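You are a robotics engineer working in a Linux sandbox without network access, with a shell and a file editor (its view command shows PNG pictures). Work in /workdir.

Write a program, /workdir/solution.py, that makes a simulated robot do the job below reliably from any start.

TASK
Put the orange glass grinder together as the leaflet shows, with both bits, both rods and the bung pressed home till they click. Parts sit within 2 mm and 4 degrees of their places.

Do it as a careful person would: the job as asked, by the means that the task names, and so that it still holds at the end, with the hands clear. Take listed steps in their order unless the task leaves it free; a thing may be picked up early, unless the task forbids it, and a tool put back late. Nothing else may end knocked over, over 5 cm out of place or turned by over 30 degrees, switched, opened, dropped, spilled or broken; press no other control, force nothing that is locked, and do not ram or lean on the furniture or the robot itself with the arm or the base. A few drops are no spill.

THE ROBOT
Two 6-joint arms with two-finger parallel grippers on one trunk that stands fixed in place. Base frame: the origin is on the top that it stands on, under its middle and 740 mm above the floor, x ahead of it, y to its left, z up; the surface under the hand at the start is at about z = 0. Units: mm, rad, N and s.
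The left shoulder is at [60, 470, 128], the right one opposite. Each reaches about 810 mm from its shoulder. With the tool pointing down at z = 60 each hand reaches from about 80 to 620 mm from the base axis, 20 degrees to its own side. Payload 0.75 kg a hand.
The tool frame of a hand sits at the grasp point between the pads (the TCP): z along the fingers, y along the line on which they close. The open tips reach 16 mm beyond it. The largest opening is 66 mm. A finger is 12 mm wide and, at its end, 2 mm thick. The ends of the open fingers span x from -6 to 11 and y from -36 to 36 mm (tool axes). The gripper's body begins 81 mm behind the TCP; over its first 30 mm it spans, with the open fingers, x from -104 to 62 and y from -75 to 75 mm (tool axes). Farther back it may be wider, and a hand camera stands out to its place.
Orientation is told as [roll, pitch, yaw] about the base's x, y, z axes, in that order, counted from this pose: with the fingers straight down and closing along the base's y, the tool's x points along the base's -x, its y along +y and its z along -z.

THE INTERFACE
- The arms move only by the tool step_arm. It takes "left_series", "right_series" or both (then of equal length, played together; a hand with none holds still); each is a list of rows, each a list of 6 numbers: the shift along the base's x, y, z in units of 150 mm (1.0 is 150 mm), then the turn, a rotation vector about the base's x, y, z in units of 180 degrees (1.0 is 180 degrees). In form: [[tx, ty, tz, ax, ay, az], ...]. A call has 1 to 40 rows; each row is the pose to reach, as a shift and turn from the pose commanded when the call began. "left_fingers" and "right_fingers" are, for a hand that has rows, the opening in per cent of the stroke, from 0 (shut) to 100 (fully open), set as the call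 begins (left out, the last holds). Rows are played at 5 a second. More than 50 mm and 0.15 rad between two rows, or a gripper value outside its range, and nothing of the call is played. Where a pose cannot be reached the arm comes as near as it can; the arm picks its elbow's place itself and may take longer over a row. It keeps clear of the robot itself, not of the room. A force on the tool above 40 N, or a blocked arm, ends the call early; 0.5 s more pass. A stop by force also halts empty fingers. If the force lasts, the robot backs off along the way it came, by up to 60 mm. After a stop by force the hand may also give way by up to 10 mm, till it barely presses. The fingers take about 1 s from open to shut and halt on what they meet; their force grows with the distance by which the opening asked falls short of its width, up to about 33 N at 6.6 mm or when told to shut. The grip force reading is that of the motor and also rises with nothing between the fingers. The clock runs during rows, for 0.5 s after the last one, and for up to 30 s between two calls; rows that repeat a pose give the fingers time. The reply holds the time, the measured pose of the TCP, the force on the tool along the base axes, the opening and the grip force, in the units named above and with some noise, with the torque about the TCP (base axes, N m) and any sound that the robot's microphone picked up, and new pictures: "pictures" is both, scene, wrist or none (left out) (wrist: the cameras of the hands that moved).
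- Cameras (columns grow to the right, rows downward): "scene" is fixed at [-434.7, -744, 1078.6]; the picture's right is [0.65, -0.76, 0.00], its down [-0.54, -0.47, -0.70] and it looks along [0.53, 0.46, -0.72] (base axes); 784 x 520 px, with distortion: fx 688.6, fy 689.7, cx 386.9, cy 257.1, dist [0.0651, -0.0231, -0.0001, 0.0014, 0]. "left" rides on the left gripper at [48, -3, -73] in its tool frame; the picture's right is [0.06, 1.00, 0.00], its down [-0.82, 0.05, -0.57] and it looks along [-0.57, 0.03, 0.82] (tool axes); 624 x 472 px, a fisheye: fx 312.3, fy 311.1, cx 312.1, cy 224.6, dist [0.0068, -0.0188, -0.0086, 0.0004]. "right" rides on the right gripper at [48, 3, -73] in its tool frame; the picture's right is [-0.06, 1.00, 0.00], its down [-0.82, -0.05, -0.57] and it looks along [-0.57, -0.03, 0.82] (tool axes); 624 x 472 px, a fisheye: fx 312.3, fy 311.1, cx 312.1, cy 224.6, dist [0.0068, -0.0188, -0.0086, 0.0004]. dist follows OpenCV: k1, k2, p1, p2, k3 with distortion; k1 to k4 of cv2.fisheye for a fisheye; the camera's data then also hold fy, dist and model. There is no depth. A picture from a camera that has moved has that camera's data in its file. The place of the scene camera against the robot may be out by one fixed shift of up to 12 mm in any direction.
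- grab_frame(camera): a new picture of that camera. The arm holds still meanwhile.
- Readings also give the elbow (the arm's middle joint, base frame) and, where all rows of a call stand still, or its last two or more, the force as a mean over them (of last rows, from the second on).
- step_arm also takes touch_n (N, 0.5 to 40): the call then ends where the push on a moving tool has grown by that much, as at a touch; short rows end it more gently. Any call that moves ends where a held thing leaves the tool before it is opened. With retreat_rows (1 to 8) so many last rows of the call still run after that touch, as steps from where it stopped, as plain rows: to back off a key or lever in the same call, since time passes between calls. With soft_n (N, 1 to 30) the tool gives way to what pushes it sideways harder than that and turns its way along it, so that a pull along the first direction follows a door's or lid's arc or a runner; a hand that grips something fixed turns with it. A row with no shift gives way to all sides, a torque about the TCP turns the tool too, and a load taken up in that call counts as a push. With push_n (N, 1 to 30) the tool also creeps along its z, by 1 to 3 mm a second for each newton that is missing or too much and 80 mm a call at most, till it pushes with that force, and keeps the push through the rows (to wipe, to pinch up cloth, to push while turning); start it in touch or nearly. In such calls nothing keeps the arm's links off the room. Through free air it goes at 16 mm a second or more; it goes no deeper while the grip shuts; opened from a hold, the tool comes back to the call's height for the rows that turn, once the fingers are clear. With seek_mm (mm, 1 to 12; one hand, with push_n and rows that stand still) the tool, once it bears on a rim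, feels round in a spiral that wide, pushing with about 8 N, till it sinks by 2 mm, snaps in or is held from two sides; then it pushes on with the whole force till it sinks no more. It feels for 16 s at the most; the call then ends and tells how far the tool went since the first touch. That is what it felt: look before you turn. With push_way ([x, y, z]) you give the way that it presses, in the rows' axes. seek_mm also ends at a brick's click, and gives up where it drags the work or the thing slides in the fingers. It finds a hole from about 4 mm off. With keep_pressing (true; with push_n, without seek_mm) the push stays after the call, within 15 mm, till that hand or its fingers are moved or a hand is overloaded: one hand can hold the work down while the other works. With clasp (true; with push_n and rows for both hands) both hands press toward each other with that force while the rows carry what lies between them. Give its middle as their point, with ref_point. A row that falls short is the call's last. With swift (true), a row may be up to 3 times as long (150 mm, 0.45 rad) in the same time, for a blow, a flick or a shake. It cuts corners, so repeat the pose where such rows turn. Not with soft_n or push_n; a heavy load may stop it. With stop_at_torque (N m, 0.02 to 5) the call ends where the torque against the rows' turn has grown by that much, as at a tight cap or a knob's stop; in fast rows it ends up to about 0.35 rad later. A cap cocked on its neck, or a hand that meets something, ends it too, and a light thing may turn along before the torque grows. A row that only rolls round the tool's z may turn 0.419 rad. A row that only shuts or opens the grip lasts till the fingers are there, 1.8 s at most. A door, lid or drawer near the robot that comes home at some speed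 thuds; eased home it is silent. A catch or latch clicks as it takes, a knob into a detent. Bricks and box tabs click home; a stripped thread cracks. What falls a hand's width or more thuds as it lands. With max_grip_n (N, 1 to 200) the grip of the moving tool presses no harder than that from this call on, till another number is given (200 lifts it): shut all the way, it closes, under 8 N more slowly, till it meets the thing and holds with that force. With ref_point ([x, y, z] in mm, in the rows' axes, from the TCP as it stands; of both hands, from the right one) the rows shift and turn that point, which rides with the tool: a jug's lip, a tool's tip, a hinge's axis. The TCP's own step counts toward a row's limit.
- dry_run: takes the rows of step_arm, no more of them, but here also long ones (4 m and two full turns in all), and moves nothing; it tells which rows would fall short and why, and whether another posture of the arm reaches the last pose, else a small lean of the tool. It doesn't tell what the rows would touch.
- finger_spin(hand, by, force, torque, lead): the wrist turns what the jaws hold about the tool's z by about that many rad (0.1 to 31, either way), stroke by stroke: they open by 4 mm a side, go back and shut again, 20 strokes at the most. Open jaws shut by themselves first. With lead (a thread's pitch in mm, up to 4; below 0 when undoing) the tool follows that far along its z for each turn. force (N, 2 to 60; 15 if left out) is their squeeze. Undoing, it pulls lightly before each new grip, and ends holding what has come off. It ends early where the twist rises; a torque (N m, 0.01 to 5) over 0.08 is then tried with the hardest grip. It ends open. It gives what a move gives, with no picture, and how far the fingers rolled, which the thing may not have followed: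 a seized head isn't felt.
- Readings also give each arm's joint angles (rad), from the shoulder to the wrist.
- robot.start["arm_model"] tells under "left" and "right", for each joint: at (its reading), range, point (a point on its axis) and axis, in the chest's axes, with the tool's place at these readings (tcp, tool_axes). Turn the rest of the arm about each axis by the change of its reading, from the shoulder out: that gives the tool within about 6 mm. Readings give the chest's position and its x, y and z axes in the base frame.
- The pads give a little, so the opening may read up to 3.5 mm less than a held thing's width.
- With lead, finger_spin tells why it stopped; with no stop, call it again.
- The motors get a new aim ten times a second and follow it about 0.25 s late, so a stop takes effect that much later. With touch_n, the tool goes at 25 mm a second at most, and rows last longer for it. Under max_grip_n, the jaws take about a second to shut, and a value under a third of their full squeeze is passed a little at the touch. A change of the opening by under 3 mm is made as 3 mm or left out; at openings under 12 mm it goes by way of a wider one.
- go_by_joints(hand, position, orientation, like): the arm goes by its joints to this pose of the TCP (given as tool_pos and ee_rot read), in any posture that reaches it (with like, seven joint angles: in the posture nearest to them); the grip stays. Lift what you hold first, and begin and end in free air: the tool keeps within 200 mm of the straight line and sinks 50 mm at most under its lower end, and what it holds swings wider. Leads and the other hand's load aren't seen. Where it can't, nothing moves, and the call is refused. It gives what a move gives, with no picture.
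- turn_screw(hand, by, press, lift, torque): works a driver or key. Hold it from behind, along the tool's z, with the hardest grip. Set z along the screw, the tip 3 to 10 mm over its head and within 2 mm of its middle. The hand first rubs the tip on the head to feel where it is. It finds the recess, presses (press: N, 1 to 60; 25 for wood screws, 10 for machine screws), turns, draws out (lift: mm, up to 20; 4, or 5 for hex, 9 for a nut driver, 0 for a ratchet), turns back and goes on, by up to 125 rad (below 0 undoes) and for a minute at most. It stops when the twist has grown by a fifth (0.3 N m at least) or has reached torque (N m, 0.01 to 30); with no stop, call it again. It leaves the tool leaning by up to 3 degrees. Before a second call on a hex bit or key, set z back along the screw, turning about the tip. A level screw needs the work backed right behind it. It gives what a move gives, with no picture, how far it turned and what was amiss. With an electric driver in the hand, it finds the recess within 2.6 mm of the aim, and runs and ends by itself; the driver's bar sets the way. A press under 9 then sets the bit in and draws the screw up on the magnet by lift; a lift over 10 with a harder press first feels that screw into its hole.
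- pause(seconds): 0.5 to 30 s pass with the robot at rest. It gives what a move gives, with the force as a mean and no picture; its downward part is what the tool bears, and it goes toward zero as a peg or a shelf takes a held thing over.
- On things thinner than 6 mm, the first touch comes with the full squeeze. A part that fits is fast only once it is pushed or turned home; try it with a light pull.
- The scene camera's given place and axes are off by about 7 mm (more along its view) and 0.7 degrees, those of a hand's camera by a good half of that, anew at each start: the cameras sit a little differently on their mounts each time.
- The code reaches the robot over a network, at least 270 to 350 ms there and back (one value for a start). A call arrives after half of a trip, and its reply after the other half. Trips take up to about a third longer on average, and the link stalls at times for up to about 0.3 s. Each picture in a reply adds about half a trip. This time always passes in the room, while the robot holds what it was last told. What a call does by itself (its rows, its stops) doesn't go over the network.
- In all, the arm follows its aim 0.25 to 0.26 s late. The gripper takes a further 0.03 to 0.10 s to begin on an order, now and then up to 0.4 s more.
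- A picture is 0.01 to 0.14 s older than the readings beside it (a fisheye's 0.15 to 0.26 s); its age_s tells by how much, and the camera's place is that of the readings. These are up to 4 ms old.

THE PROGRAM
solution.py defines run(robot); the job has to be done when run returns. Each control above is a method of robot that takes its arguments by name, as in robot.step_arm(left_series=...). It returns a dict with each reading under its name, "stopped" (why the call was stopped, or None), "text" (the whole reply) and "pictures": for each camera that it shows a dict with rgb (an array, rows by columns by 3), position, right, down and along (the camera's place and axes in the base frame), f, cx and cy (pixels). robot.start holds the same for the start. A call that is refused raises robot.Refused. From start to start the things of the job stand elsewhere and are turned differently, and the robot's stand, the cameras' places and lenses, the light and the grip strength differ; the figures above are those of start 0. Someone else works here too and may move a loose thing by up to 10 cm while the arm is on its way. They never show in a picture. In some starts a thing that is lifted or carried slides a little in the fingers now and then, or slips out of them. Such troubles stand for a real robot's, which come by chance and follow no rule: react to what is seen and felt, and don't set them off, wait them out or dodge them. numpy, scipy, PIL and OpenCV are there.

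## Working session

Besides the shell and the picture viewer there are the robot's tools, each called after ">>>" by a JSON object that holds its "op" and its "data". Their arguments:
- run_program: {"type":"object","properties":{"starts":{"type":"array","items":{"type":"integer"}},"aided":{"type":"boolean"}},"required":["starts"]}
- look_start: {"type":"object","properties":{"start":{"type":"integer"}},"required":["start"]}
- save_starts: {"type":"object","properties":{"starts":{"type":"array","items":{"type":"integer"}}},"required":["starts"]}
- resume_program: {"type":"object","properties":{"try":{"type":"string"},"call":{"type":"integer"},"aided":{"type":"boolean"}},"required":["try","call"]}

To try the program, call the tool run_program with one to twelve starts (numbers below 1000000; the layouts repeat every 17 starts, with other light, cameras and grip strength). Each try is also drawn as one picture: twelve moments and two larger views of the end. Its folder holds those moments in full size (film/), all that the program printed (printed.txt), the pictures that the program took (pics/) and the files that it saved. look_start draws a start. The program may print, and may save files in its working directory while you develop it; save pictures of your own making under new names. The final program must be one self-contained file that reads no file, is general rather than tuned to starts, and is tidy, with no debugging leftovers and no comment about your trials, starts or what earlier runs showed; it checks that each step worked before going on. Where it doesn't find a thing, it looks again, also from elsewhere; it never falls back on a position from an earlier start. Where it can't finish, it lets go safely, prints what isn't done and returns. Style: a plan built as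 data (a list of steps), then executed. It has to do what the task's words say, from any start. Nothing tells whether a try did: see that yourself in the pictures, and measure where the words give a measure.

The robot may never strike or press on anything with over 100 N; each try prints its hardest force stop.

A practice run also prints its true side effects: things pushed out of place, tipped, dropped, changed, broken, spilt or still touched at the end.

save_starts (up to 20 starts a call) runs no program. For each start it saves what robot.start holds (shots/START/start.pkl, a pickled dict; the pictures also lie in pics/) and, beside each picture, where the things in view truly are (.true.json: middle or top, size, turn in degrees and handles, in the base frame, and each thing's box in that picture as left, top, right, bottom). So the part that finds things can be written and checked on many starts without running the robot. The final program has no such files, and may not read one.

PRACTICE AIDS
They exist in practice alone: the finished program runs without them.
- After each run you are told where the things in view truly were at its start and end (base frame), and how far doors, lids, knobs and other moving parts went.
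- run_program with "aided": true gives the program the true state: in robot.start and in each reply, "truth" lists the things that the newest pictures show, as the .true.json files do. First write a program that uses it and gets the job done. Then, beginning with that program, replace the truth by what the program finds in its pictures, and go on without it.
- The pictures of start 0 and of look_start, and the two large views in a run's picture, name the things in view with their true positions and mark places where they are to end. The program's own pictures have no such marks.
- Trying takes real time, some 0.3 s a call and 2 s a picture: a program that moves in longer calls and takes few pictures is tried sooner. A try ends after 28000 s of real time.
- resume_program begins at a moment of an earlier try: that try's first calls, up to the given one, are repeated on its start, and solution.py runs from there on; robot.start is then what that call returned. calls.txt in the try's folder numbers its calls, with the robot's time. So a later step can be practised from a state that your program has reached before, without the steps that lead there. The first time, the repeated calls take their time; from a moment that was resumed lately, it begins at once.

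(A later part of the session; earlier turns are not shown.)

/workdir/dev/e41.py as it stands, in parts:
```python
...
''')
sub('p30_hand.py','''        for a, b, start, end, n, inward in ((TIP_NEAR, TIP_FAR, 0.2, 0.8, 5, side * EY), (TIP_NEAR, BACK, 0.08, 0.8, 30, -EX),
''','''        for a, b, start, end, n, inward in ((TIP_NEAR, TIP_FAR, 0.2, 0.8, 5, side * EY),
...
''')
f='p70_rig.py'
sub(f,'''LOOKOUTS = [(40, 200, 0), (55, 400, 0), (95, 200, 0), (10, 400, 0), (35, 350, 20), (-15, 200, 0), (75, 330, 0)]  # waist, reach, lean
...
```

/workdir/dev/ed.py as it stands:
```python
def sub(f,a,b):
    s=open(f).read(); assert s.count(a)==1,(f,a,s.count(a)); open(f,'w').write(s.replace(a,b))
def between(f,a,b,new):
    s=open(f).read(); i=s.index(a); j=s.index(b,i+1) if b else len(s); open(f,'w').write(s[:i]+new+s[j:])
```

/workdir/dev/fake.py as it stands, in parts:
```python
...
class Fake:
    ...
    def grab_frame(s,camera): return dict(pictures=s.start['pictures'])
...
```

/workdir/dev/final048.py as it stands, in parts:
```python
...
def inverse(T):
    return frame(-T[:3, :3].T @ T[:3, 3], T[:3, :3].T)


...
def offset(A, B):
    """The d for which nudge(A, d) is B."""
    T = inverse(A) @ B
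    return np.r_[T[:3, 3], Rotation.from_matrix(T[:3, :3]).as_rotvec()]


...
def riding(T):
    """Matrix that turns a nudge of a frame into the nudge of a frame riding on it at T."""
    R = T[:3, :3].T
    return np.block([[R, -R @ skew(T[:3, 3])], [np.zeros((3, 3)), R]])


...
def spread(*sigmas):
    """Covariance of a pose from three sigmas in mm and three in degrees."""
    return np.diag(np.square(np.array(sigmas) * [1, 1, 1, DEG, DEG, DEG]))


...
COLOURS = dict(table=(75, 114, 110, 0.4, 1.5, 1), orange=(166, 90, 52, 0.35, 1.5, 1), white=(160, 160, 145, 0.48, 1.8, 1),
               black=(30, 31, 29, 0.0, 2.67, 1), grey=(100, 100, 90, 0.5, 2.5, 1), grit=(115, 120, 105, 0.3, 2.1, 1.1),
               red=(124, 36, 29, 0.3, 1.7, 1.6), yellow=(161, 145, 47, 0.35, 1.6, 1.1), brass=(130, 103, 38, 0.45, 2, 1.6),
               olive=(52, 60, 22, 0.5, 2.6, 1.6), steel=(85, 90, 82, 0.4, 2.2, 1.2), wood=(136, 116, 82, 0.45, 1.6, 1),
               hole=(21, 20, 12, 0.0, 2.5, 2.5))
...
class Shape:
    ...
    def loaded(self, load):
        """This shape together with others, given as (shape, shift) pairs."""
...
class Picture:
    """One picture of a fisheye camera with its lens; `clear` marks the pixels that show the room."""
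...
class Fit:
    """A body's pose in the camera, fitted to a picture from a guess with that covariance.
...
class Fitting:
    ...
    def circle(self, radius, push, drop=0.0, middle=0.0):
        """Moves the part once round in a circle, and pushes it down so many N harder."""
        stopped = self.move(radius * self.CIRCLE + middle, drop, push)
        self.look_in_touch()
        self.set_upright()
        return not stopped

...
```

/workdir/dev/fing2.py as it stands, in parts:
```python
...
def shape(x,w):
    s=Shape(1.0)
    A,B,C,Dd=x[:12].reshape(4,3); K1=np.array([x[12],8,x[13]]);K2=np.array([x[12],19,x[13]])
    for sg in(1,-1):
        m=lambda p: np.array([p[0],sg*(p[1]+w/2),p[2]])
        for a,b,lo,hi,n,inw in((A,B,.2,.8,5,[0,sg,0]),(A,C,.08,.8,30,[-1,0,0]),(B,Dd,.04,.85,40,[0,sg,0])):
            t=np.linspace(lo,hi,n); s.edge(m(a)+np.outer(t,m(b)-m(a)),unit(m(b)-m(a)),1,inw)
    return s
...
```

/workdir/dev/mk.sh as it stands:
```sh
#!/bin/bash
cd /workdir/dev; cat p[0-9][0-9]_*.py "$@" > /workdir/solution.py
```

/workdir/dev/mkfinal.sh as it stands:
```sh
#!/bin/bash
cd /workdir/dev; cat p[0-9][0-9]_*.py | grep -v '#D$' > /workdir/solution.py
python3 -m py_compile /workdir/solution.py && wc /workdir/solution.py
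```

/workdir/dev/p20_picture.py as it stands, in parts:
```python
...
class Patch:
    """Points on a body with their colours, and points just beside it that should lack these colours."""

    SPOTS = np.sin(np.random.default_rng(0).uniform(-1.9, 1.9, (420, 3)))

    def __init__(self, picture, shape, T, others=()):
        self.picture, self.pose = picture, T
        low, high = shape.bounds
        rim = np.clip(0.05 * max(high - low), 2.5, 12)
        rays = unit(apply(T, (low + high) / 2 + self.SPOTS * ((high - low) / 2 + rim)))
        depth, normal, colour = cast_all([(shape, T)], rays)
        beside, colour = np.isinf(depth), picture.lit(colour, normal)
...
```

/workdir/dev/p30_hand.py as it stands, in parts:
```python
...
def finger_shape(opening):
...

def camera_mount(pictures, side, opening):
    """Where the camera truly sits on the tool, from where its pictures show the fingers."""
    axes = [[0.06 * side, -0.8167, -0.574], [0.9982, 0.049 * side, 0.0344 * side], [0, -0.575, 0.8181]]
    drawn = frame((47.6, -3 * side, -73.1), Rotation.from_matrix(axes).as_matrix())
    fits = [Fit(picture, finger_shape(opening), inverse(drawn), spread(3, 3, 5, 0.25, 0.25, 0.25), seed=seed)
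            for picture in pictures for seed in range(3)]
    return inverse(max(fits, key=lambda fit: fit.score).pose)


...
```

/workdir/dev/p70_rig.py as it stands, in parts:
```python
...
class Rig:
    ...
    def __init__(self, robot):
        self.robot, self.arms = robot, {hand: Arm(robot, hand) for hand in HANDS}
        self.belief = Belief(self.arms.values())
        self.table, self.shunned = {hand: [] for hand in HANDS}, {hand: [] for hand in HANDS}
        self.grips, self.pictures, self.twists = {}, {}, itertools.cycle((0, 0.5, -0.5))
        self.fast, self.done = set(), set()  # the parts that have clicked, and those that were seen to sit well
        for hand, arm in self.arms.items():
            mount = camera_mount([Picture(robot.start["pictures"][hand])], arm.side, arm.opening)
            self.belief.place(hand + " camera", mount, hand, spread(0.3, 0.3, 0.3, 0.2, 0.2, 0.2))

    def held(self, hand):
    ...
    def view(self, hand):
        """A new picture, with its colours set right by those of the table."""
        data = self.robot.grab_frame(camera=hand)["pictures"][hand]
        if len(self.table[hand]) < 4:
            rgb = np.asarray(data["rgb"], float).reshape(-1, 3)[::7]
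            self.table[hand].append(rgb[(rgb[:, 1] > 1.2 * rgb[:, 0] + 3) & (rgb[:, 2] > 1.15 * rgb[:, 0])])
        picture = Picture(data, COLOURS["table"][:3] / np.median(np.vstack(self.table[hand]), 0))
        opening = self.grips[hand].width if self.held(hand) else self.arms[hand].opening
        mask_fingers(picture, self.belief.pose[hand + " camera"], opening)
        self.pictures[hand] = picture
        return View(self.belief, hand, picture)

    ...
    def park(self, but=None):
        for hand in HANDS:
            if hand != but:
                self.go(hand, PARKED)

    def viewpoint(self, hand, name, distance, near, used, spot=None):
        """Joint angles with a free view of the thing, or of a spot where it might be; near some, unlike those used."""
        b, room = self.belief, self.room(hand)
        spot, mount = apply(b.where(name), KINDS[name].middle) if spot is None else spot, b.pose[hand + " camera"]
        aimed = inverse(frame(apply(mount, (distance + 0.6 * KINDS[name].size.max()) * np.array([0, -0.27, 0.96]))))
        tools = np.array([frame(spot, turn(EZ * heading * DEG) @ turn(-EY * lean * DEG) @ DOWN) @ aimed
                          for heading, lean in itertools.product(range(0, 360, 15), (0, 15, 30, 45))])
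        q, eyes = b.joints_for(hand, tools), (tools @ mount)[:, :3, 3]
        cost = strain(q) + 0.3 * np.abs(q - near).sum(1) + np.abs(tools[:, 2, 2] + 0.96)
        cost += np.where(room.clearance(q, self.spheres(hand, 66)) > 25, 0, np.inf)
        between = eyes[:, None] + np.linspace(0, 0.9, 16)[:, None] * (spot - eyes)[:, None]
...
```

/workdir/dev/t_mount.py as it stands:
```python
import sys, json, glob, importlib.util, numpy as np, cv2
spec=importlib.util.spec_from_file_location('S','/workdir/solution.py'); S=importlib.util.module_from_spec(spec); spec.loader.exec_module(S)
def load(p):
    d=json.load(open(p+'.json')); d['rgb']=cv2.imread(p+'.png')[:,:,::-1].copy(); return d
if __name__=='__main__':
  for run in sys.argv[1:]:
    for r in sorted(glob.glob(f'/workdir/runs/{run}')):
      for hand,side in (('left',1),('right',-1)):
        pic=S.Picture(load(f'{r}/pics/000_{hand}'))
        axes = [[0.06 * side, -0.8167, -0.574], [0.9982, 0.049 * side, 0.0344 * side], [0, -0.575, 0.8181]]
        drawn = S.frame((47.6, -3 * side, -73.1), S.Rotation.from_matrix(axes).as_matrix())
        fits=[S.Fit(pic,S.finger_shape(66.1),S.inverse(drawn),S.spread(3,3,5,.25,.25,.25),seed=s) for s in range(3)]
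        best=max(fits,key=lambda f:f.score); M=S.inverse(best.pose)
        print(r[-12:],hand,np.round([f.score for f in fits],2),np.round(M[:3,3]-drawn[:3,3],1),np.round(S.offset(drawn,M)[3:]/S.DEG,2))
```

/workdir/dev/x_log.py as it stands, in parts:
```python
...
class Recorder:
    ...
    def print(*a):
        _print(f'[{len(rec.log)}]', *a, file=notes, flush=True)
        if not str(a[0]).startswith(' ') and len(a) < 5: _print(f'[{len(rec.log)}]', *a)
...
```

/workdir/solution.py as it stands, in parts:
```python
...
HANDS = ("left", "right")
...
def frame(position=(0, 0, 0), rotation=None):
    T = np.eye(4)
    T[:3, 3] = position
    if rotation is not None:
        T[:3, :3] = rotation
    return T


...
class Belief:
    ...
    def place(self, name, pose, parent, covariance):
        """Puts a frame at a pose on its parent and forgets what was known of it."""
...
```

```bash
cd /workdir/dev; export OMP_NUM_THREADS=1; cat > t_rodh.py <<'E'
from t_mount import *
F,T_=S.frame,S.turn
p='/workdir/runs/048_start322/pics/'
base=F((210,-46,0),T_(S.EZ*-86*S.DEG))
K=S.KINDS
rel={'pan':(0,-15,72),'grid':(0,-15,91),'first rod':(60,78,58),'second rod':(-60,78,58)}
tab={}
out=[]
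for n in sys.argv[1:]:
    d=load(p+n); hand=n.split('_')[1]; side=1 if hand=='left' else -1
    if hand not in tab:
        rgb=np.vstack([load(f[:-4])['rgb'].reshape(-1,3)[::7] for f in sorted(glob.glob(p+f'0[0-3]*_{hand}.png'))[1:5]]).astype(float)
        tab[hand]=S.COLOURS['table'][:3]/np.median(rgb[(rgb[:,1]>1.2*rgb[:,0]+3)&(rgb[:,2]>1.15*rgb[:,0])],0)
    pic=S.Picture(d,tab[hand])
    pic.clear[(cv2.GaussianBlur(d['rgb'].astype(np.float32).max(2),(0,0),6)<40)&(np.indices(pic.clear.shape)[0]>170)]=0
    cam=F(d['position'],S.Rotation.from_matrix(np.array([d['right'],d['down'],d['along']]).T).as_matrix())
    G=S.inverse(cam)@base
    whole=K['base'].shape.loaded([(K[k].shape,v) for k,v in rel.items() if 'rod' not in k])
    A=S.riding(G)
    fit=max((S.Fit(pic,whole,G,A@S.spread(8,8,8,2.5,2.5,2.5)@A.T,seed=s) for s in range(12)),key=lambda f:f.merit)
    B=fit.pose
    others=[(K['base'].shape,B)]+[(K[k].shape,B@F(v)) for k,v in rel.items() if k!='second rod']
    txt=[]
    for dz in (-10,-7,-4,-2,0,2,4,7):
        f=S.Fit(pic,K['second rod'].shape,B@F((-60,78,58+dz)),S.spread(1,1,1,1,1,1),others,'base')
        o=S.offset(B@F((-60,78,58)),f.pose)
        txt.append(f'{o[2]:5.1f}/{np.hypot(*o[:2]):.1f}/{np.hypot(*o[3:5])/S.DEG:.1f}:{f.score:.2f}')
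    print(n,round(fit.score,2),' '.join(txt))
    im=d['rgb'][:,:,::-1].copy(); im=cv2.resize(im,None,fx=3,fy=3)
    f=S.Fit(pic,K['second rod'].shape,B@F((-60,78,58)),S.spread(1,1,1,1,1,1),others,'base')
    for q in (f,fit):
      for u,v in q.outline.pixels: cv2.circle(im,(int(3*u+1),int(3*v+1)),1,(0,255,0) if q is f else (255,0,255),-1)
    u,v=(3*f.outline.pixels.mean(0)).astype(int); out.append(cv2.getRectSubPix(im,(300,420),(float(u),float(v))))
cv2.imwrite('/tmp/a.png',np.hstack(out))
E
python t_rodh.py 763_left 765_left 767_left 797_right 799_right 801_right
```

```text
763_left 0.53  -9.9/0.2/0.6:0.52  -4.2/1.7/1.6:0.57  -2.0/1.2/0.8:0.60  -0.7/0.7/0.5:0.62   0.7/0.3/0.5:0.64   1.7/0.4/0.2:0.64   2.8/0.8/0.1:0.64   4.4/1.3/0.6:0.62
765_left 0.57 -10.1/0.3/0.7:0.40  -7.4/1.1/0.6:0.50  -2.1/1.3/0.7:0.66  -0.8/0.9/0.3:0.68   0.5/0.7/0.2:0.70   1.8/1.0/0.3:0.70   3.1/1.5/0.5:0.70   5.0/2.4/0.9:0.69
767_left 0.57 -10.3/0.5/0.7:0.39  -7.5/1.0/1.0:0.52  -3.2/0.3/0.7:0.58  -1.5/0.3/0.4:0.60   0.2/0.8/0.4:0.65   1.9/1.2/0.3:0.66   3.4/1.6/0.3:0.65   5.8/2.2/0.5:0.64
797_right 0.59  -9.7/0.4/0.4:0.47  -4.2/1.2/1.0:0.48  -1.3/0.6/0.3:0.58   0.0/0.4/0.6:0.62   1.1/0.5/0.9:0.63   2.0/0.6/1.1:0.64   2.8/0.8/1.2:0.63   4.3/1.6/0.7:0.61
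799_right 0.54 -10.2/0.7/0.5:0.46  -8.3/1.7/1.1:0.50  -1.4/0.7/0.5:0.64  -0.6/0.1/0.1:0.65   0.3/0.8/0.2:0.67   1.1/1.4/0.6:0.68   1.9/2.0/0.9:0.67   5.3/1.8/1.0:0.49
801_right 0.58 -10.2/0.4/0.5:0.45  -7.3/0.8/0.5:0.53  -1.8/1.6/0.2:0.70  -0.5/0.9/0.3:0.73   0.7/0.5/0.6:0.74   1.8/0.4/0.9:0.74   3.0/0.8/1.1:0.74   4.8/1.8/1.2:0.72
```

View /tmp/a.png

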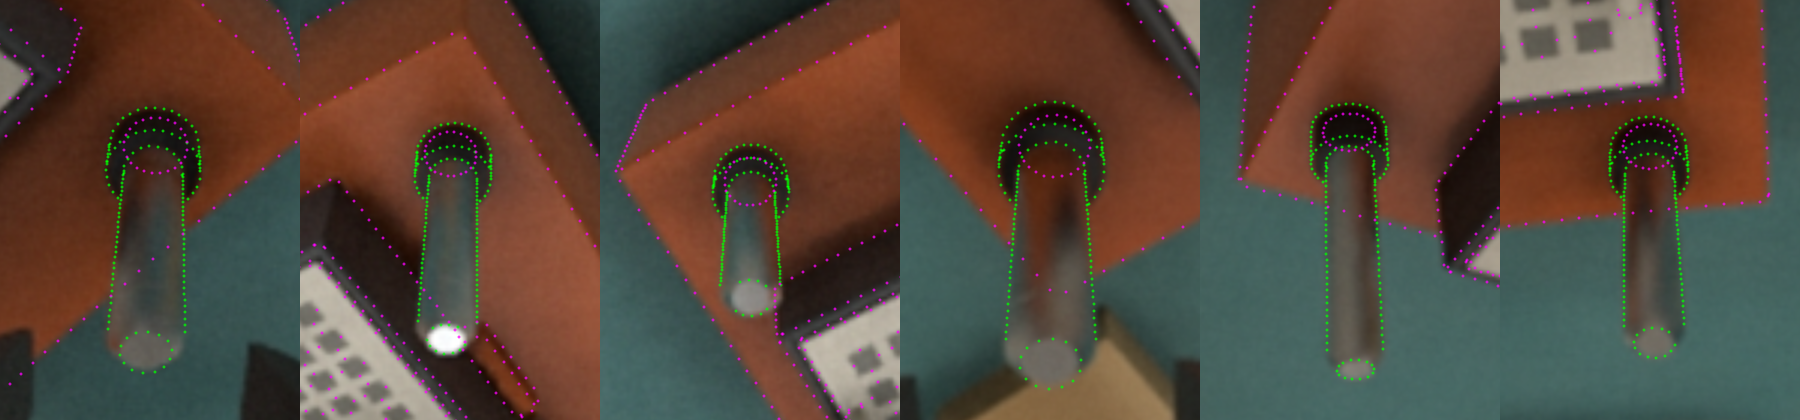

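```bash
cd /workdir/dev; export OMP_NUM_THREADS=1; python - <<'E'
from ed import *
sub('p30_hand.py','''def camera_mount(pictures, side, opening):
    """Where the camera truly sits on the tool, from where its pictures show the fingers."""
''','''def finger_fit(picture, side, opening):
    """The tool as fitted to the fingers in a picture. The camera may sit a centimetre or so off its drawn place."""
''')
sub('p30_hand.py','''    fits = [Fit(picture, finger_shape(opening), inverse(drawn), spread(3, 3, 5, 0.25, 0.25, 0.25), seed=seed)
            for picture in pictures for seed in range(3)]
    return inverse(max(fits, key=lambda fit: fit.score).pose)
''','''    shape, covariance = finger_shape(opening), spread(3, 3, 5, 0.25, 0.25, 0.25)
    shifts = itertools.product((0, -6, 6, -12, 12), (0, -5, 5), (0, -11, 11))
    return max((Fit(picture, shape, inverse(frame(shift) @ drawn), covariance) for shift in shifts), key=lambda fit: fit.score)
''')
sub('p70_rig.py','''        for hand, arm in self.arms.items():
            mount = camera_mount([Picture(robot.start["pictures"][hand])], arm.side, arm.opening)
            self.belief.place(hand + " camera", mount, hand, spread(0.3, 0.3, 0.3, 0.2, 0.2, 0.2))
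''','''        for hand in HANDS:
            self.place_camera(hand, robot.start["pictures"][hand])

    def place_camera(self, hand, data):
        """Finds where the camera sits on the tool, unless an earlier picture showed the open fingers well enough."""
        arm, camera = self.arms[hand], hand + " camera"
        best = self.belief.scores.get(camera, -1)
        if best < 0 or best < 0.8 and arm.opening > 60 and not self.grips:
            fit = finger_fit(Picture(data), arm.side, arm.opening)
            print("   camera", hand, round(fit.score, 2), inverse(fit.pose)[:3, 3].round(1))  #D
            if fit.score > best:
                self.belief.place(camera, inverse(fit.pose), hand, spread(0.3, 0.3, 0.3, 0.2, 0.2, 0.2))
                self.belief.scores[camera] = fit.score
''')
sub('p70_rig.py','''        data = self.robot.grab_frame(camera=hand)["pictures"][hand]
''','''        data = self.robot.grab_frame(camera=hand)["pictures"][hand]
        self.place_camera(hand, data)
''')
E
grep -n "seed" p[0-9]*.py; grep -n "camera_mount" *.py | head
cat > t_mount3.py <<'E'
from t_mount import *
import time
seen=set(); rows=[]
for r in sorted(glob.glob('/workdir/runs/*_start*'))[::-1]:
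    n=r.split('start')[-1]
    if n in seen or not glob.glob(f'{r}/pics/000_left.png') : continue
    seen.add(n)
    for hand,side in (('left',1),('right',-1)):
        pic=S.Picture(load(f'{r}/pics/000_{hand}'))
        axes = [[0.06 * side, -0.8167, -0.574], [0.9982, 0.049 * side, 0.0344 * side], [0, -0.575, 0.8181]]
        drawn = S.frame((47.6, -3 * side, -73.1), S.Rotation.from_matrix(axes).as_matrix())
        a=S.Fit(pic,S.finger_shape(66.1),S.inverse(drawn),S.spread(3,3,5,.25,.25,.25)); t=time.time()
        b=S.finger_fit(pic,side,66.1); t=time.time()-t
        A,B=(S.inverse(f.pose)[:3,3]-drawn[:3,3] for f in (a,b))
        rows.append(np.r_[a.score,b.score,A,B])
        if a.score<0.86 or np.abs(A-B).max()>0.3: print(r[-12:],hand,np.round(rows[-1],2),round(t,2),flush=True)
rows=np.array(rows); np.set_printoptions(suppress=True,precision=2)
print(len(rows)); print(rows.min(0)); print(rows.max(0))
E
./mkfinal.sh; awk 'length>125' ../solution.py; timeout 500 python t_mount3.py; ./mk.sh x_log.py
```

```text
p20_picture.py:157:    def __init__(self, picture, shape, guess, covariance, others=(), parent=None, slack=None, seed=0):
p20_picture.py:171:                d = self.explore(o, covariance, doubt, np.random.default_rng(seed))
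final035.py:677:def camera_mount(pictures, side, opening):
final035.py:1375:            mount = camera_mount([Picture(robot.start["pictures"][hand])], arm.side, arm.opening)
final046.py:703:def camera_mount(pictures, side, opening):
final046.py:1438:            mount = camera_mount([Picture(robot.start["pictures"][hand])], arm.side, arm.opening)
final048.py:703:def camera_mount(pictures, side, opening):
final048.py:1438:            mount = camera_mount([Picture(robot.start["pictures"][hand])], arm.side, arm.opening)
replay1.py:10:        b.place(h+' camera',camera_mount([Picture(S['pictures'][h])],a.side,66.1),h,spread(.3,.3,.3,.2,.2,.2))
replay2.py:11:        b.place(h+' camera',camera_mount([Picture(S['pictures'][h])],a.side,66.1),h,spread(.3,.3,.3,.2,.2,.2))
t1.py:9:        b.place(h+' camera',camera_mount([Picture(S['pictures'][h])],a.side,66.1),h,spread(.3,.3,.3,.2,.2,.2))
  2345  15160 119087 /workdir/solution.py
    return max((Fit(picture, shape, inverse(frame(shift) @ drawn), covariance) for shift in shifts), key=lambda fit: fit.score)
048_start320 left [  0.16   0.9  -13.62   1.45  10.27 -10.95   0.58   8.11] 1.87
041_start205 left [ 0.67  0.95 -8.94  3.39 14.68 -8.2   2.17 12.51] 1.69
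144
[  0.16   0.86 -13.62  -6.59 -11.08 -10.95  -6.59 -11.1 ]
[ 0.98  0.98  8.84  4.32 14.68  8.84  4.33 12.51]
```

```bash
cd /workdir/dev; export OMP_NUM_THREADS=1; python - <<'E'
from ed import *
sub('p30_hand.py','''    return max((Fit(picture, shape, inverse(frame(shift) @ drawn), covariance) for shift in shifts), key=lambda fit: fit.score)
''','''    fits = [Fit(picture, shape, inverse(frame(shift) @ drawn), covariance) for shift in shifts]
    return max(fits, key=lambda fit: fit.score)
''')
sub('p20_picture.py',', slack=None, seed=0):',', slack=None):')
sub('p20_picture.py','np.random.default_rng(seed)','np.random.default_rng(0)')
E
./mk.sh x_log.py
```

```text
(no output)
```

>>> {"op": "run_program", "data": {"starts": [320,322,205], "aided": true}}

```text
start 320: the program ran to its end; ended at 1147 s after 653 calls; force stops 0; side effects: none; picture: runs/049_start320/film.png
truly, at the start (base frame, mm): grinder motor base middle [282.0, 36.0, 63.0], turned -100.0 degrees; grinder water pan middle [99.0, 258.0, 13.0], turned 132.0 degrees; grinder work grid middle [255.0, -193.0, 12.0], turned -78.0 degrees; wick sponge middle [420.0, -314.0, 23.0], turned -176.0 degrees; splash shield middle [351.0, 408.0, 69.0], turned -92.0 degrees; large grinding bit middle [42.0, -126.0, 11.0], turned -40.0 degrees; small grinding bit middle [336.0, -371.0, 15.0], turned -47.0 degrees; filler bung middle [429.0, 410.0, 10.0], turned 86.0 degrees; shield rod middle [347.0, 288.0, 42.0], turned -92.0 degrees; shield rod middle [345.0, 238.0, 42.0], turned -92.0 degrees; draining stand middle [348.0, 328.0, 16.0], turned -92.0 degrees; grinder leaflet middle [558.0, -28.0, 133.0], turned -88.0 degrees
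truly, at the end (base frame, mm): grinder motor base middle [282.0, 36.0, 63.0], turned -100.0 degrees; grinder water pan middle [266.0, 38.0, 85.0], turned -100.0 degrees; grinder work grid middle [267.0, 38.0, 103.0], turned -100.0 degrees; wick sponge middle [304.0, 32.0, 99.0], turned -100.0 degrees; splash shield middle [359.0, 22.0, 133.0], turned -100.0 degrees; large grinding bit middle [287.0, 35.0, 105.0], turned 102.0 degrees; small grinding bit middle [287.0, 34.0, 131.0], turned -115.0 degrees; filler bung middle [221.0, 9.0, 101.0], turned 157.0 degrees; shield rod middle [369.0, 81.0, 96.0], turned -145.0 degrees; shield rod middle [349.0, -37.0, 96.0], turned -131.0 degrees; draining stand middle [346.0, 330.0, 16.0], turned -92.0 degrees
[653] the grinder is put together

start 322: the program ran to its end; ended at 2295 s after 1174 calls; force stops 1, the hardest at 40 N; side effects: none; picture: runs/049_start322/film.png
truly, at the start (base frame, mm): grinder motor base middle [210.0, -46.0, 63.0], turned -86.0 degrees; grinder water pan middle [68.0, 167.0, 13.0], turned 51.0 degrees; grinder work grid middle [361.0, -231.0, 12.0], turned 97.0 degrees; wick sponge middle [171.0, -342.0, 23.0], turned 57.0 degrees; splash shield middle [311.0, 338.0, 69.0], turned -83.0 degrees; large grinding bit middle [116.0, -202.0, 11.0], turned 89.0 degrees; small grinding bit middle [112.0, -329.0, 15.0], turned 137.0 degrees; filler bung middle [394.0, 41.0, 10.0], turned 101.0 degrees; shield rod middle [327.0, 219.0, 42.0], turned -83.0 degrees; shield rod middle [333.0, 169.0, 42.0], turned -83.0 degrees; draining stand middle [322.0, 258.0, 16.0], turned -83.0 degrees; grinder leaflet middle [547.0, -155.0, 133.0], turned -89.0 degrees
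truly, at the end (base frame, mm): grinder motor base middle [210.0, -46.0, 63.0], turned -86.0 degrees; grinder water pan middle [195.0, -47.0, 85.0], turned -86.0 degrees; grinder work grid middle [195.0, -47.0, 103.0], turned -86.0 degrees; wick sponge middle [232.0, -44.0, 99.0], turned -86.0 degrees; splash shield middle [288.0, -40.0, 133.0], turned -86.0 degrees; large grinding bit middle [215.0, -45.0, 105.0], turned -154.0 degrees; small grinding bit middle [215.0, -45.0, 131.0], turned -110.0 degrees; filler bung middle [157.0, -85.0, 101.0], turned 115.0 degrees; shield rod middle [283.0, 19.0, 96.0], turned -141.0 degrees; shield rod middle [292.0, -100.0, 96.0], turned -164.0 degrees; draining stand middle [318.0, 264.0, 16.0], turned -83.0 degrees
[511] sponge: it didn't go in
[568] sponge: can't find the base
[616] grid: stopped in row 8 (right hand): the held thing left the tool; the commanded pose is now the measured one
[814] large bit: it didn't click
[1174] the grinder is put together

start 205: the program ran to its end; ended at 1206 s after 726 calls; force stops 0; side effects: none; picture: runs/049_start205/film.png
truly, at the start (base frame, mm): grinder motor base middle [244.0, -48.0, 63.0], turned -155.0 degrees; grinder water pan middle [117.0, 228.0, 13.0], turned -27.0 degrees; grinder work grid middle [111.0, -276.0, 12.0], turned 76.0 degrees; wick sponge middle [277.0, -201.0, 23.0], turned 143.0 degrees; splash shield middle [352.0, 343.0, 69.0], turned -71.0 degrees; large grinding bit middle [274.0, -390.0, 11.0], turned -95.0 degrees; small grinding bit middle [387.0, -225.0, 15.0], turned -29.0 degrees; filler bung middle [397.0, -46.0, 10.0], turned 143.0 degrees; shield rod middle [391.0, 229.0, 42.0], turned -71.0 degrees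; shield rod middle [407.0, 182.0, 42.0], turned -71.0 degrees; draining stand middle [378.0, 267.0, 16.0], turned -71.0 degrees; grinder leaflet middle [569.0, -228.0, 133.0], turned -78.0 degrees
truly, at the end (base frame, mm): grinder motor base middle [244.0, -48.0, 63.0], turned -155.0 degrees; grinder water pan middle [237.0, -34.0, 85.0], turned -155.0 degrees; grinder work grid middle [238.0, -35.0, 103.0], turned -155.0 degrees; wick sponge middle [254.0, -69.0, 99.0], turned -155.0 degrees; splash shield middle [276.0, -119.0, 133.0], turned -155.0 degrees; large grinding bit middle [246.0, -52.0, 105.0], turned 3.0 degrees; small grinding bit middle [246.0, -52.0, 131.0], turned 35.0 degrees; filler bung middle [188.0, -14.0, 101.0], turned 117.0 degrees; shield rod middle [331.0, -94.0, 96.0], turned -156.0 degrees; shield rod middle [222.0, -144.0, 96.0], turned -126.0 degrees; draining stand middle [375.0, 271.0, 16.0], turned -71.0 degrees; grinder leaflet middle [569.0, -228.0, 133.0], turned -78.0 degrees
[726] the grinder is put together
```

```bash
cd /workdir/runs/049_start322; grep -nE "camera|after|sponge|grid|restore|mark not|only|middle" notes.txt | cut -d: -f2- | cut -c1-170 | head -150
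```

```text
[0]    camera left 0.95 [ 49.3  -1.4 -82.4]
[0]    camera right 0.89 [ 39.1   4.4 -67.1]
[173]    after True [0.8  0.42 0.41]
[176] grid right 0.03 tilt 0 at [61.  0. 14.] w 3.2 False
[202]       only ['pan', 'grid']
[208]    close grid [12.54  0.62  0.52  0.24]
[245]    after True [1.16 1.16 0.52]
[323]    after True [0.17 0.14 0.75]
[325]    off middle [ 0.16 -1.2   0.29  0.05 -0.13 -0.18] 1.32
[327] grid right -0.01 tilt 0 at [61.  0. 14.] w 3.2 False
[349]    middle True [-0.99 -1.31  0.87  0.03 -0.19 -0.11]
[353]    middle True [-0.77 -0.75  1.15 -0.02 -0.08  0.19]
[357]    middle True [ 0.51  0.44  1.02  0.03 -0.04  0.14]
[361]    middle True [ 0.98  0.82  0.88  0.16 -0.15 -0.09]
[370]    off middle [-0.2   1.29  0.2   0.04 -0.04 -0.33] 1.49
[372] grid right -0.01 tilt 0 at [61.  0. 14.] w 3.2 False
[389]    middle True [ 0.02  1.15  0.67  0.11 -0.11 -0.28]
[393]    middle True [-0.01  1.01  0.71  0.07 -0.09 -0.26]
[397]    middle True [ 0.    0.44  0.89  0.06  0.01 -0.2 ]
[401]    middle True [-0.14 -0.54  1.21  0.03 -0.02 -0.07]
[410]    off middle [-0.09  0.03  0.23  0.06 -0.04 -0.11] 0.16
[412] sponge right 0.18 tilt 30 at [ 0.  0. 36.] w 26 False
[442]    close sponge [14.41  1.62  0.09  0.25]
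[463]    close sponge [5.   1.76 1.51 0.67]
[490]    close sponge [8.44 2.94 0.91 0.54]
[511] sponge: it didn't go in
[516]       only ['sponge']
[516]    mark not seen
[568] sponge: can't find the base
[571]       only []
[573]       only []
[575]       only []
[575]    close sponge [19.97  1.31 -0.27  0.09]
[597]    restore [173.4 -91.  166.1]
[599] grid right 0.46 tilt 0 at [-61.   0.  14.] w 3.2 False
[616] grid: stopped in row 8 (right hand): the held thing left the tool; the commanded pose is now the measured one
[620] grid right 0.75 tilt 0 at [-61.   0.  14.] w 3.2 False
[652]    close grid [12.17  1.8  -0.62  0.41]
[686]    after True [0.84 0.87 0.35]
[688] sponge right 0.25 tilt 0 at [ 0.  0. 36.] w 26 False
[709]       only ['grid', 'sponge']
[710]       only ['grid', 'sponge']
[712]       only ['grid', 'sponge']
[714]    close sponge [14.17  0.72 -0.51  0.27]
[740]    after True [ 0.87 -0.09  0.45]
[742]    off middle [-1.22  0.1   0.27  0.05  0.02  0.12] 1.29
[780]       only ['stand', 'grid', 'large bit']
[786]       only ['grid', 'large bit']
[788]       only ['grid', 'large bit']
[790]       only ['grid', 'large bit']
[792]       only ['grid', 'large bit']
[794]       only ['grid', 'large bit']
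[796]       only ['grid', 'large bit']
[798]       only ['grid', 'large bit']
[802]       only ['grid', 'large bit']
[804]       only ['grid', 'large bit']
[806]       only ['grid', 'large bit']
[808]       only ['grid', 'large bit']
[810]       only ['grid', 'large bit']
[812]       only ['grid', 'large bit']
[812]    circle 1.3 0 [0.2 4.1 1.9] [0.5 1.9 5.4]  stopped in row 11 (right hand): the force on the tool passed its limit at 40 N (the readings are from after the stop); 
[870]       only ['stand', 'grid', 'large bit']
[877]       only ['stand', 'grid', 'large bit']
[879]       only ['stand', 'grid', 'large bit']
[881]       only ['stand', 'grid', 'large bit']
[883]       only ['stand', 'grid', 'large bit']
[885]       only ['stand', 'grid', 'large bit']
[887]       only ['stand', 'grid', 'large bit']
[889]       only ['stand', 'grid', 'large bit']
[893]    after True [0.24 0.35 1.05]
[968]    after True [0.5  2.04 1.81]
[970]    off middle [-1.06  0.44  0.09  0.17  0.04  0.17] 1.25
[972] grid right -0.01 tilt 0 at [61.  0. 14.] w 3.2 False
[991]    middle True [-0.92  0.26  0.41  0.23 -0.01  0.22]
[995]    middle True [ 0.6  -0.6   0.62  0.26 -0.24  0.15]
[999]    middle True [ 0.01 -0.31  0.66  0.24 -0.1   0.09]
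[1005]    off middle [-0.44  0.16  0.11  0.09 -0.04 -0.24] 0.6
[1063]    after True [0.02 1.02 0.11]
[1120]    after True [0.28 1.48 0.22]
[1173]    after True [0.95 0.97 0.64]
```

```bash
cd /workdir/runs; for r in 047_* 049_*; do echo -n "$r "; awk '/rod (left|right)/{f=1} /^\[[0-9]+\] shield/{f=0} f&&/after/{printf "%s ", substr($0,index($0,"after")+6)}' $r/notes.txt; echo; done; cd /workdir/dev; cat cl.py; cat sv.py
```

```text
047_start213 True [0.3  0.47 0.24] True [0.08 1.58 0.81] 
047_start230 True [0.73 0.48 0.52] True [0.78 1.92 0.02] 
047_start231 True [0.3  1.68 0.15] True [ 0.2  -0.23  0.43] 
047_start232 True [0.4  1.71 0.34] True [0.32 2.03 0.41] 
047_start233 True [0.43 1.75 0.2 ] True [0.71 1.59 0.48] 
047_start303 True [0.24 1.68 0.3 ] True [0.23 1.53 0.38] 
047_start305 True [0.11 1.38 0.57] True [0.53 1.94 0.18] 
047_start310 True [0.38 1.44 0.39] True [0.3  1.43 0.14] 
049_start205 True [0.14 1.2  0.87] True [0.27 1.5  0.05] 
049_start320 True [0.23 0.92 0.1 ] True [0.29 1.71 0.11] 
049_start322 True [0.02 1.02 0.11] True [0.28 1.48 0.22] 
"""cl.py RUN FIRST LAST [THING]: calls with readings"""
from core import *
import sys
L=pickle.load(open(f'/workdir/runs/{sys.argv[1]}/log.pkl','rb')); a,b=int(sys.argv[2]),int(sys.argv[3])
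for i,(n,k,r) in enumerate(L['log'],1):
    if a<=i<=b:
        if n=='grab_frame':
            tr={TRUE.get(t['name'],t['name']):t for t in r.get('truth',[])}
            print(i,'look',*[f"{m} {tr[m]['centre']} {tr[m]['yaw']}/{tr[m]['tilt']}" for m in sys.argv[4:] if m in tr]); continue
        h=k.get('hand') or ('left' if 'left_series' in k else 'right'); s=np.array(k.get(h+'_series',[[0]*6]))
        print(i,n[:4],h[0],len(s),(s[-1,:3]*150).round(1),'f',k.get(h+'_fingers'),'pos',r[h+'_tool_pos'],'F',r[h+'_force'],'w',r[h+'_grip_width'],r['stopped'] or '',re.findall('heard:.*',r['text']))
"""sv.py RUN FIRST LAST [scale] : contact sheet of the looks between two call numbers"""
from core import *
import sys
L=pickle.load(open(f'/workdir/runs/{sys.argv[1]}/log.pkl','rb')); a,b=int(sys.argv[2]),int(sys.argv[3]); sc=float(sys.argv[4]) if len(sys.argv)>4 else 1
ims=[]
for v in L['views']:
    if a<=v['call']<=b:
        im=cv2.imdecode(L['log'][v['call']-1][2]['pictures'][v['hand']]['rgb'],1)[:,:,::-1]
        im=cv2.resize(cv2.convertScaleAbs(im,alpha=1.4),None,fx=sc,fy=sc,interpolation=cv2.INTER_CUBIC if sc>1 else cv2.INTER_AREA)
        for n in v['notes']:
            if n['px'] is not None:
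                for p,m in zip(n['px'],n['merit']):
                    q=(p+.5)*sc-.5; cv2.circle(im,(int(q[0]*8),int(q[1]*8)),int(5+2*sc),((0,255,0) if n['ok'] else (0,255,255)) if m>.3 else (255,0,255),-1,cv2.LINE_AA,3)
        cv2.putText(im,str(v['call']),(5,22),0,.7,(255,255,255),2)
        if len(sys.argv)>5: im=im[:int(330*sc),int(112*sc):int(512*sc)]; cv2.putText(im,str(v['call']),(5,22),0,.7,(255,255,255),2)
        ims.append(im)
        print(v['call'],v['hand'][0],*[f"{n['name']}{'' if n['ok'] else '!!'} {n['score']:.2f} {n['agreement']:.2f} s{n['support']:.0f} x{n['surprise']:.0f} |" for n in v['notes']])
cv2.imwrite('/workdir/tmp/a.png',grid_(ims,max(1,min(len(ims),int(1950/ims[0].shape[1])))))
```

```bash
cd /workdir/dev; export OMP_NUM_THREADS=1; awk -F'[][]' '$2>=436 && $2<=620' ../runs/049_start322/notes.txt | cut -c1-150; python cl.py 049_start322 440 600 grid sponge | grep look | cut -c1-150; python sv.py 049_start322 442 516 0.75 | cut -c1-200
```

```text
[442]    close sponge [14.41  1.62  0.09  0.25]
[447]    rim 22 [0.23 2.6  0.63]
[455]    felt [ 5.5  5.5 10.8] [ 0.6 -0.2 11.5]
[457]    seen [ 7.2  4.7 10.8] 
[463]    close sponge [5.   1.76 1.51 0.67]
[475]    rim 22 [0.74 0.63 0.67]
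[482]    felt [2.9 9.2 0.7] [ 2.4  3.  13. ]
[484]    seen [ 3.6 12.7  9.3] 
[490]    close sponge [8.44 2.94 0.91 0.54]
[501]    rim 22 [ 0.99 -2.45  0.32]
[508]    felt [ 3.8 10.2  0.8] [ 3.3  2.7 11.1]
[510]    seen [ 4.8 13.9  1.6] 
[511] sponge: it didn't go in
[516]       only ['sponge']
[516]    mark not seen
[568] sponge: can't find the base
[571]       only []
[573]       only []
[575]       only []
[575]    close sponge [19.97  1.31 -0.27  0.09]
[597]    restore [173.4 -91.  166.1]
[599] grid right 0.46 tilt 0 at [-61.   0.  14.] w 3.2 False
[605]    close right [24.9   1.41  0.19  0.19]
[614]    grasp [ 0.31 -0.95  0.13]
[616] grid: stopped in row 8 (right hand): the held thing left the tool; the commanded pose is now the measured one
[620] grid right 0.75 tilt 0 at [-61.   0.  14.] w 3.2 False
440 look grid [195.0, -47.0, 103.0] -86.0/0 sponge [232.0, -42.0, 143.0] -86.0/1
442 look grid [195.0, -47.0, 103.0] -86.0/0 sponge [232.0, -42.0, 129.0] -86.0/1
446 look grid [195.0, -47.0, 103.0] -86.0/0 sponge [233.0, -43.0, 122.0] -86.0/1
451 look grid [195.0, -46.0, 103.0] -86.0/0 sponge [232.0, -43.0, 113.0] -86.0/1
457 look grid [193.0, -46.0, 103.0] -86.0/0 sponge [230.0, -42.0, 99.0] -86.0/0
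459 look grid [192.0, -47.0, 141.0] -86.0/7 sponge [230.0, -45.0, 142.0] -86.0/1
461 look grid [191.0, -45.0, 141.0] -86.0/2 sponge [229.0, -43.0, 137.0] -86.0/10
463 look grid [190.0, -42.0, 136.0] -87.0/1 sponge [228.0, -40.0, 133.0] -87.0/8
468 look grid [190.0, -43.0, 127.0] -86.0/2 sponge [228.0, -41.0, 126.0] -86.0/6
479 look grid [190.0, -43.0, 117.0] -86.0/2 sponge [228.0, -41.0, 116.0] -86.0/6
484 look grid [192.0, -44.0, 110.0] -86.0/3 sponge [231.0, -41.0, 110.0] -86.0/10
486 look grid [192.0, -45.0, 145.0] -86.0/2 sponge [230.0, -43.0, 146.0] -86.0/9
488 look grid [189.0, -45.0, 139.0] -86.0/1 sponge [228.0, -42.0, 141.0] -86.0/8
490 look grid [190.0, -42.0, 131.0] -86.0/2 sponge [228.0, -39.0, 133.0] -86.0/7
494 look grid [189.0, -45.0, 124.0] -86.0/2 sponge [228.0, -43.0, 126.0] -86.0/7
505 look grid [189.0, -44.0, 115.0] -86.0/2 sponge [228.0, -41.0, 118.0] -86.0/7
510 look grid [192.0, -44.0, 110.0] -86.0/4 sponge [231.0, -41.0, 110.0] -86.0/10
516 look grid [277.0, -40.0, 153.0] 93.0/4 sponge [238.0, -43.0, 154.0] 94.0/10
518 look grid [201.0, -47.0, 239.0] 103.0/22 sponge [164.0, -56.0, 228.0] 105.0/30
520 look grid [209.0, -122.0, 263.0] 178.0/37 sponge [209.0, -155.0, 242.0] -180.0/44
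522 look grid [71.0, -182.0, 293.0] 133.0/51 sponge [52.0, -201.0, 265.0] 135.0/59
525 look grid [326.0, -472.0, 310.0] 88.0/20 sponge [288.0, -471.0, 300.0] 89.0/27
527 look grid [227.0, -308.0, 314.0] 156.0/20 sponge [213.0, -343.0, 304.0] 158.0/28
529 look grid [227.0, -308.0, 314.0] 156.0/20 sponge [212.0, -343.0, 304.0] 158.0/28
532 look grid [297.0, -106.0, 307.0] 171.0/20 sponge [292.0, -144.0, 298.0] 173.0/27
535 look grid [329.0, -470.0, 314.0] 87.0/21 sponge [290.0, -470.0, 304.0] 89.0/28
537 look grid [26.0, -242.0, 311.0] -149.0/20 sponge [47.0, -274.0, 303.0] -147.0/27
539 look grid [26.0, -242.0, 311.0] -149.0/20 sponge [46.0, -275.0, 302.0] -147.0/27
542 look grid [484.0, -376.0, 305.0] 126.0/19 sponge [453.0, -400.0, 297.0] 127.0/26
545 look grid [330.0, -470.0, 311.0] 87.0/20 sponge [291.0, -470.0, 303.0] 89.0/27
548 look grid [367.0, -237.0, 316.0] 148.0/38 sponge [353.0, -269.0, 298.0] 151.0/45
551 look grid [328.0, -471.0, 312.0] 87.0/20 sponge [289.0, -471.0, 304.0] 89.0/27
553 look grid [291.0, -513.0, 309.0] 101.0/19 sponge [253.0, -521.0, 302.0] 103.0/27
555 look grid [290.0, -513.0, 308.0] 101.0/19 sponge [252.0, -522.0, 301.0] 103.0/26
558 look grid [139.0, -114.0, 304.0] -169.0/19 sponge [148.0, -152.0, 298.0] -167.0/26
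561 look grid [155.0, -108.0, 242.0] 162.0/35 sponge [146.0, -143.0, 225.0] 165.0/42
564 look grid [327.0, -473.0, 308.0] 86.0/19 sponge [287.0, -472.0, 302.0] 89.0/26
567 look grid [237.0, -148.0, 240.0] 146.0/35 sponge [219.0, -180.0, 223.0] 150.0/42
571 look grid [264.0, -207.0, 71.0] 109.0/8 sponge [228.0, -220.0, 74.0] 113.0/9
573 look grid [263.0, -207.0, 56.0] 109.0/12 sponge [227.0, -219.0, 56.0] 112.0/11
575 look grid [262.0, -206.0, 38.0] 110.0/17 sponge [226.0, -218.0, 36.0] 111.0/14
584 look grid [264.0, -205.0, 12.0] 108.0/0 sponge [228.0, -216.0, 23.0] 108.0/0
586 look grid [264.0, -205.0, 12.0] 108.0/0 sponge [228.0, -216.0, 23.0] 108.0/0
588 look grid [264.0, -205.0, 12.0] 108.0/0 sponge [228.0, -216.0, 23.0] 108.0/0
591 look grid [264.0, -205.0, 12.0] 108.0/0 sponge [228.0, -216.0, 23.0] 108.0/0
593 look grid [264.0, -205.0, 12.0] 108.0/0 sponge [228.0, -216.0, 23.0] 108.0/0
597 look grid [264.0, -205.0, 12.0] 108.0/0 sponge [228.0, -216.0, 23.0] 108.0/0
599 look grid [264.0, -205.0, 12.0] 108.0/0 sponge [228.0, -216.0, 23.0] 108.0/0
442 r stand 0.79 1.00 s95 x0 | base 0.78 0.71 s117 x0 | grid 0.87 0.71 s247 x1 | sponge 0.76 0.95 s41 x3 |
446 r stand 0.80 1.00 s89 x2 | base 0.79 0.72 s118 x1 | grid 0.89 0.64 s241 x1 | sponge 0.74 0.96 s40 x2 |
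451 r stand 0.81 1.00 s89 x0 | base 0.78 0.74 s116 x1 | grid 0.87 0.68 s243 x5 | sponge 0.79 0.95 s48 x5 |
457 r stand 0.81 1.00 s83 x1 | base 0.74 0.79 s106 x1 | grid 0.87 0.74 s217 x5 | sponge 0.75 0.94 s31 x4 |
459 r stand 0.79 1.00 s93 x0 | base 0.65 0.50 s97 x2 | grid!! 0.14 0.04 s37 x-1 | sponge 0.73 0.96 s43 x2 |
461 r stand 0.78 0.99 s74 x1 | base 0.68 0.73 s102 x0 | grid!! 0.12 0.46 s33 x-1 | sponge 0.77 0.97 s45 x1 |
463 r stand 0.79 0.99 s72 x1 | base 0.66 0.70 s100 x1 | grid!! 0.13 0.42 s39 x-1 | sponge 0.73 0.94 s41 x5 |
468 r stand 0.82 0.98 s64 x0 | base 0.68 0.69 s106 x1 | grid!! 0.26 0.72 s82 x-1 | sponge 0.74 0.90 s38 x5 |
479 r stand 0.83 1.00 s59 x1 | base 0.72 0.72 s113 x0 | grid!! 0.29 0.75 s85 x-1 | sponge 0.73 0.97 s37 x1 |
484 r stand 0.83 0.99 s59 x1 | base 0.71 0.67 s125 x0 | grid!! 0.30 0.75 s89 x-1 | sponge 0.72 0.91 s36 x2 |
486 r stand 0.76 1.00 s79 x0 | base 0.66 0.72 s101 x1 | grid!! 0.11 0.48 s31 x-1 | sponge 0.75 0.97 s45 x2 |
488 r stand 0.79 0.95 s69 x0 | base 0.68 0.70 s97 x2 | grid!! 0.22 0.63 s67 x-1 | sponge 0.74 0.97 s44 x2 |
490 r stand 0.80 0.98 s70 x0 | base 0.66 0.70 s101 x1 | grid!! 0.22 0.65 s67 x-1 | sponge 0.76 0.96 s45 x0 |
494 r stand 0.83 0.98 s63 x1 | base 0.69 0.67 s106 x0 | grid!! 0.33 0.66 s107 x-1 | sponge 0.71 0.91 s41 x1 |
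505 r stand 0.84 1.00 s58 x1 | base 0.73 0.72 s114 x0 | grid!! 0.28 0.70 s83 x-1 | sponge 0.71 0.92 s40 x0 |
510 r base 0.71 0.70 s125 x1 | grid!! 0.35 0.72 s98 x-1 | sponge 0.71 0.95 s30 x1 |
516 r grid!! 0.16 0.38 s59 x-1 | base!! 0.32 0.33 s34 x-1 | grid!! 0.16 0.38 s59 x-1 | sponge 0.71 1.00 s42 x5 |
```

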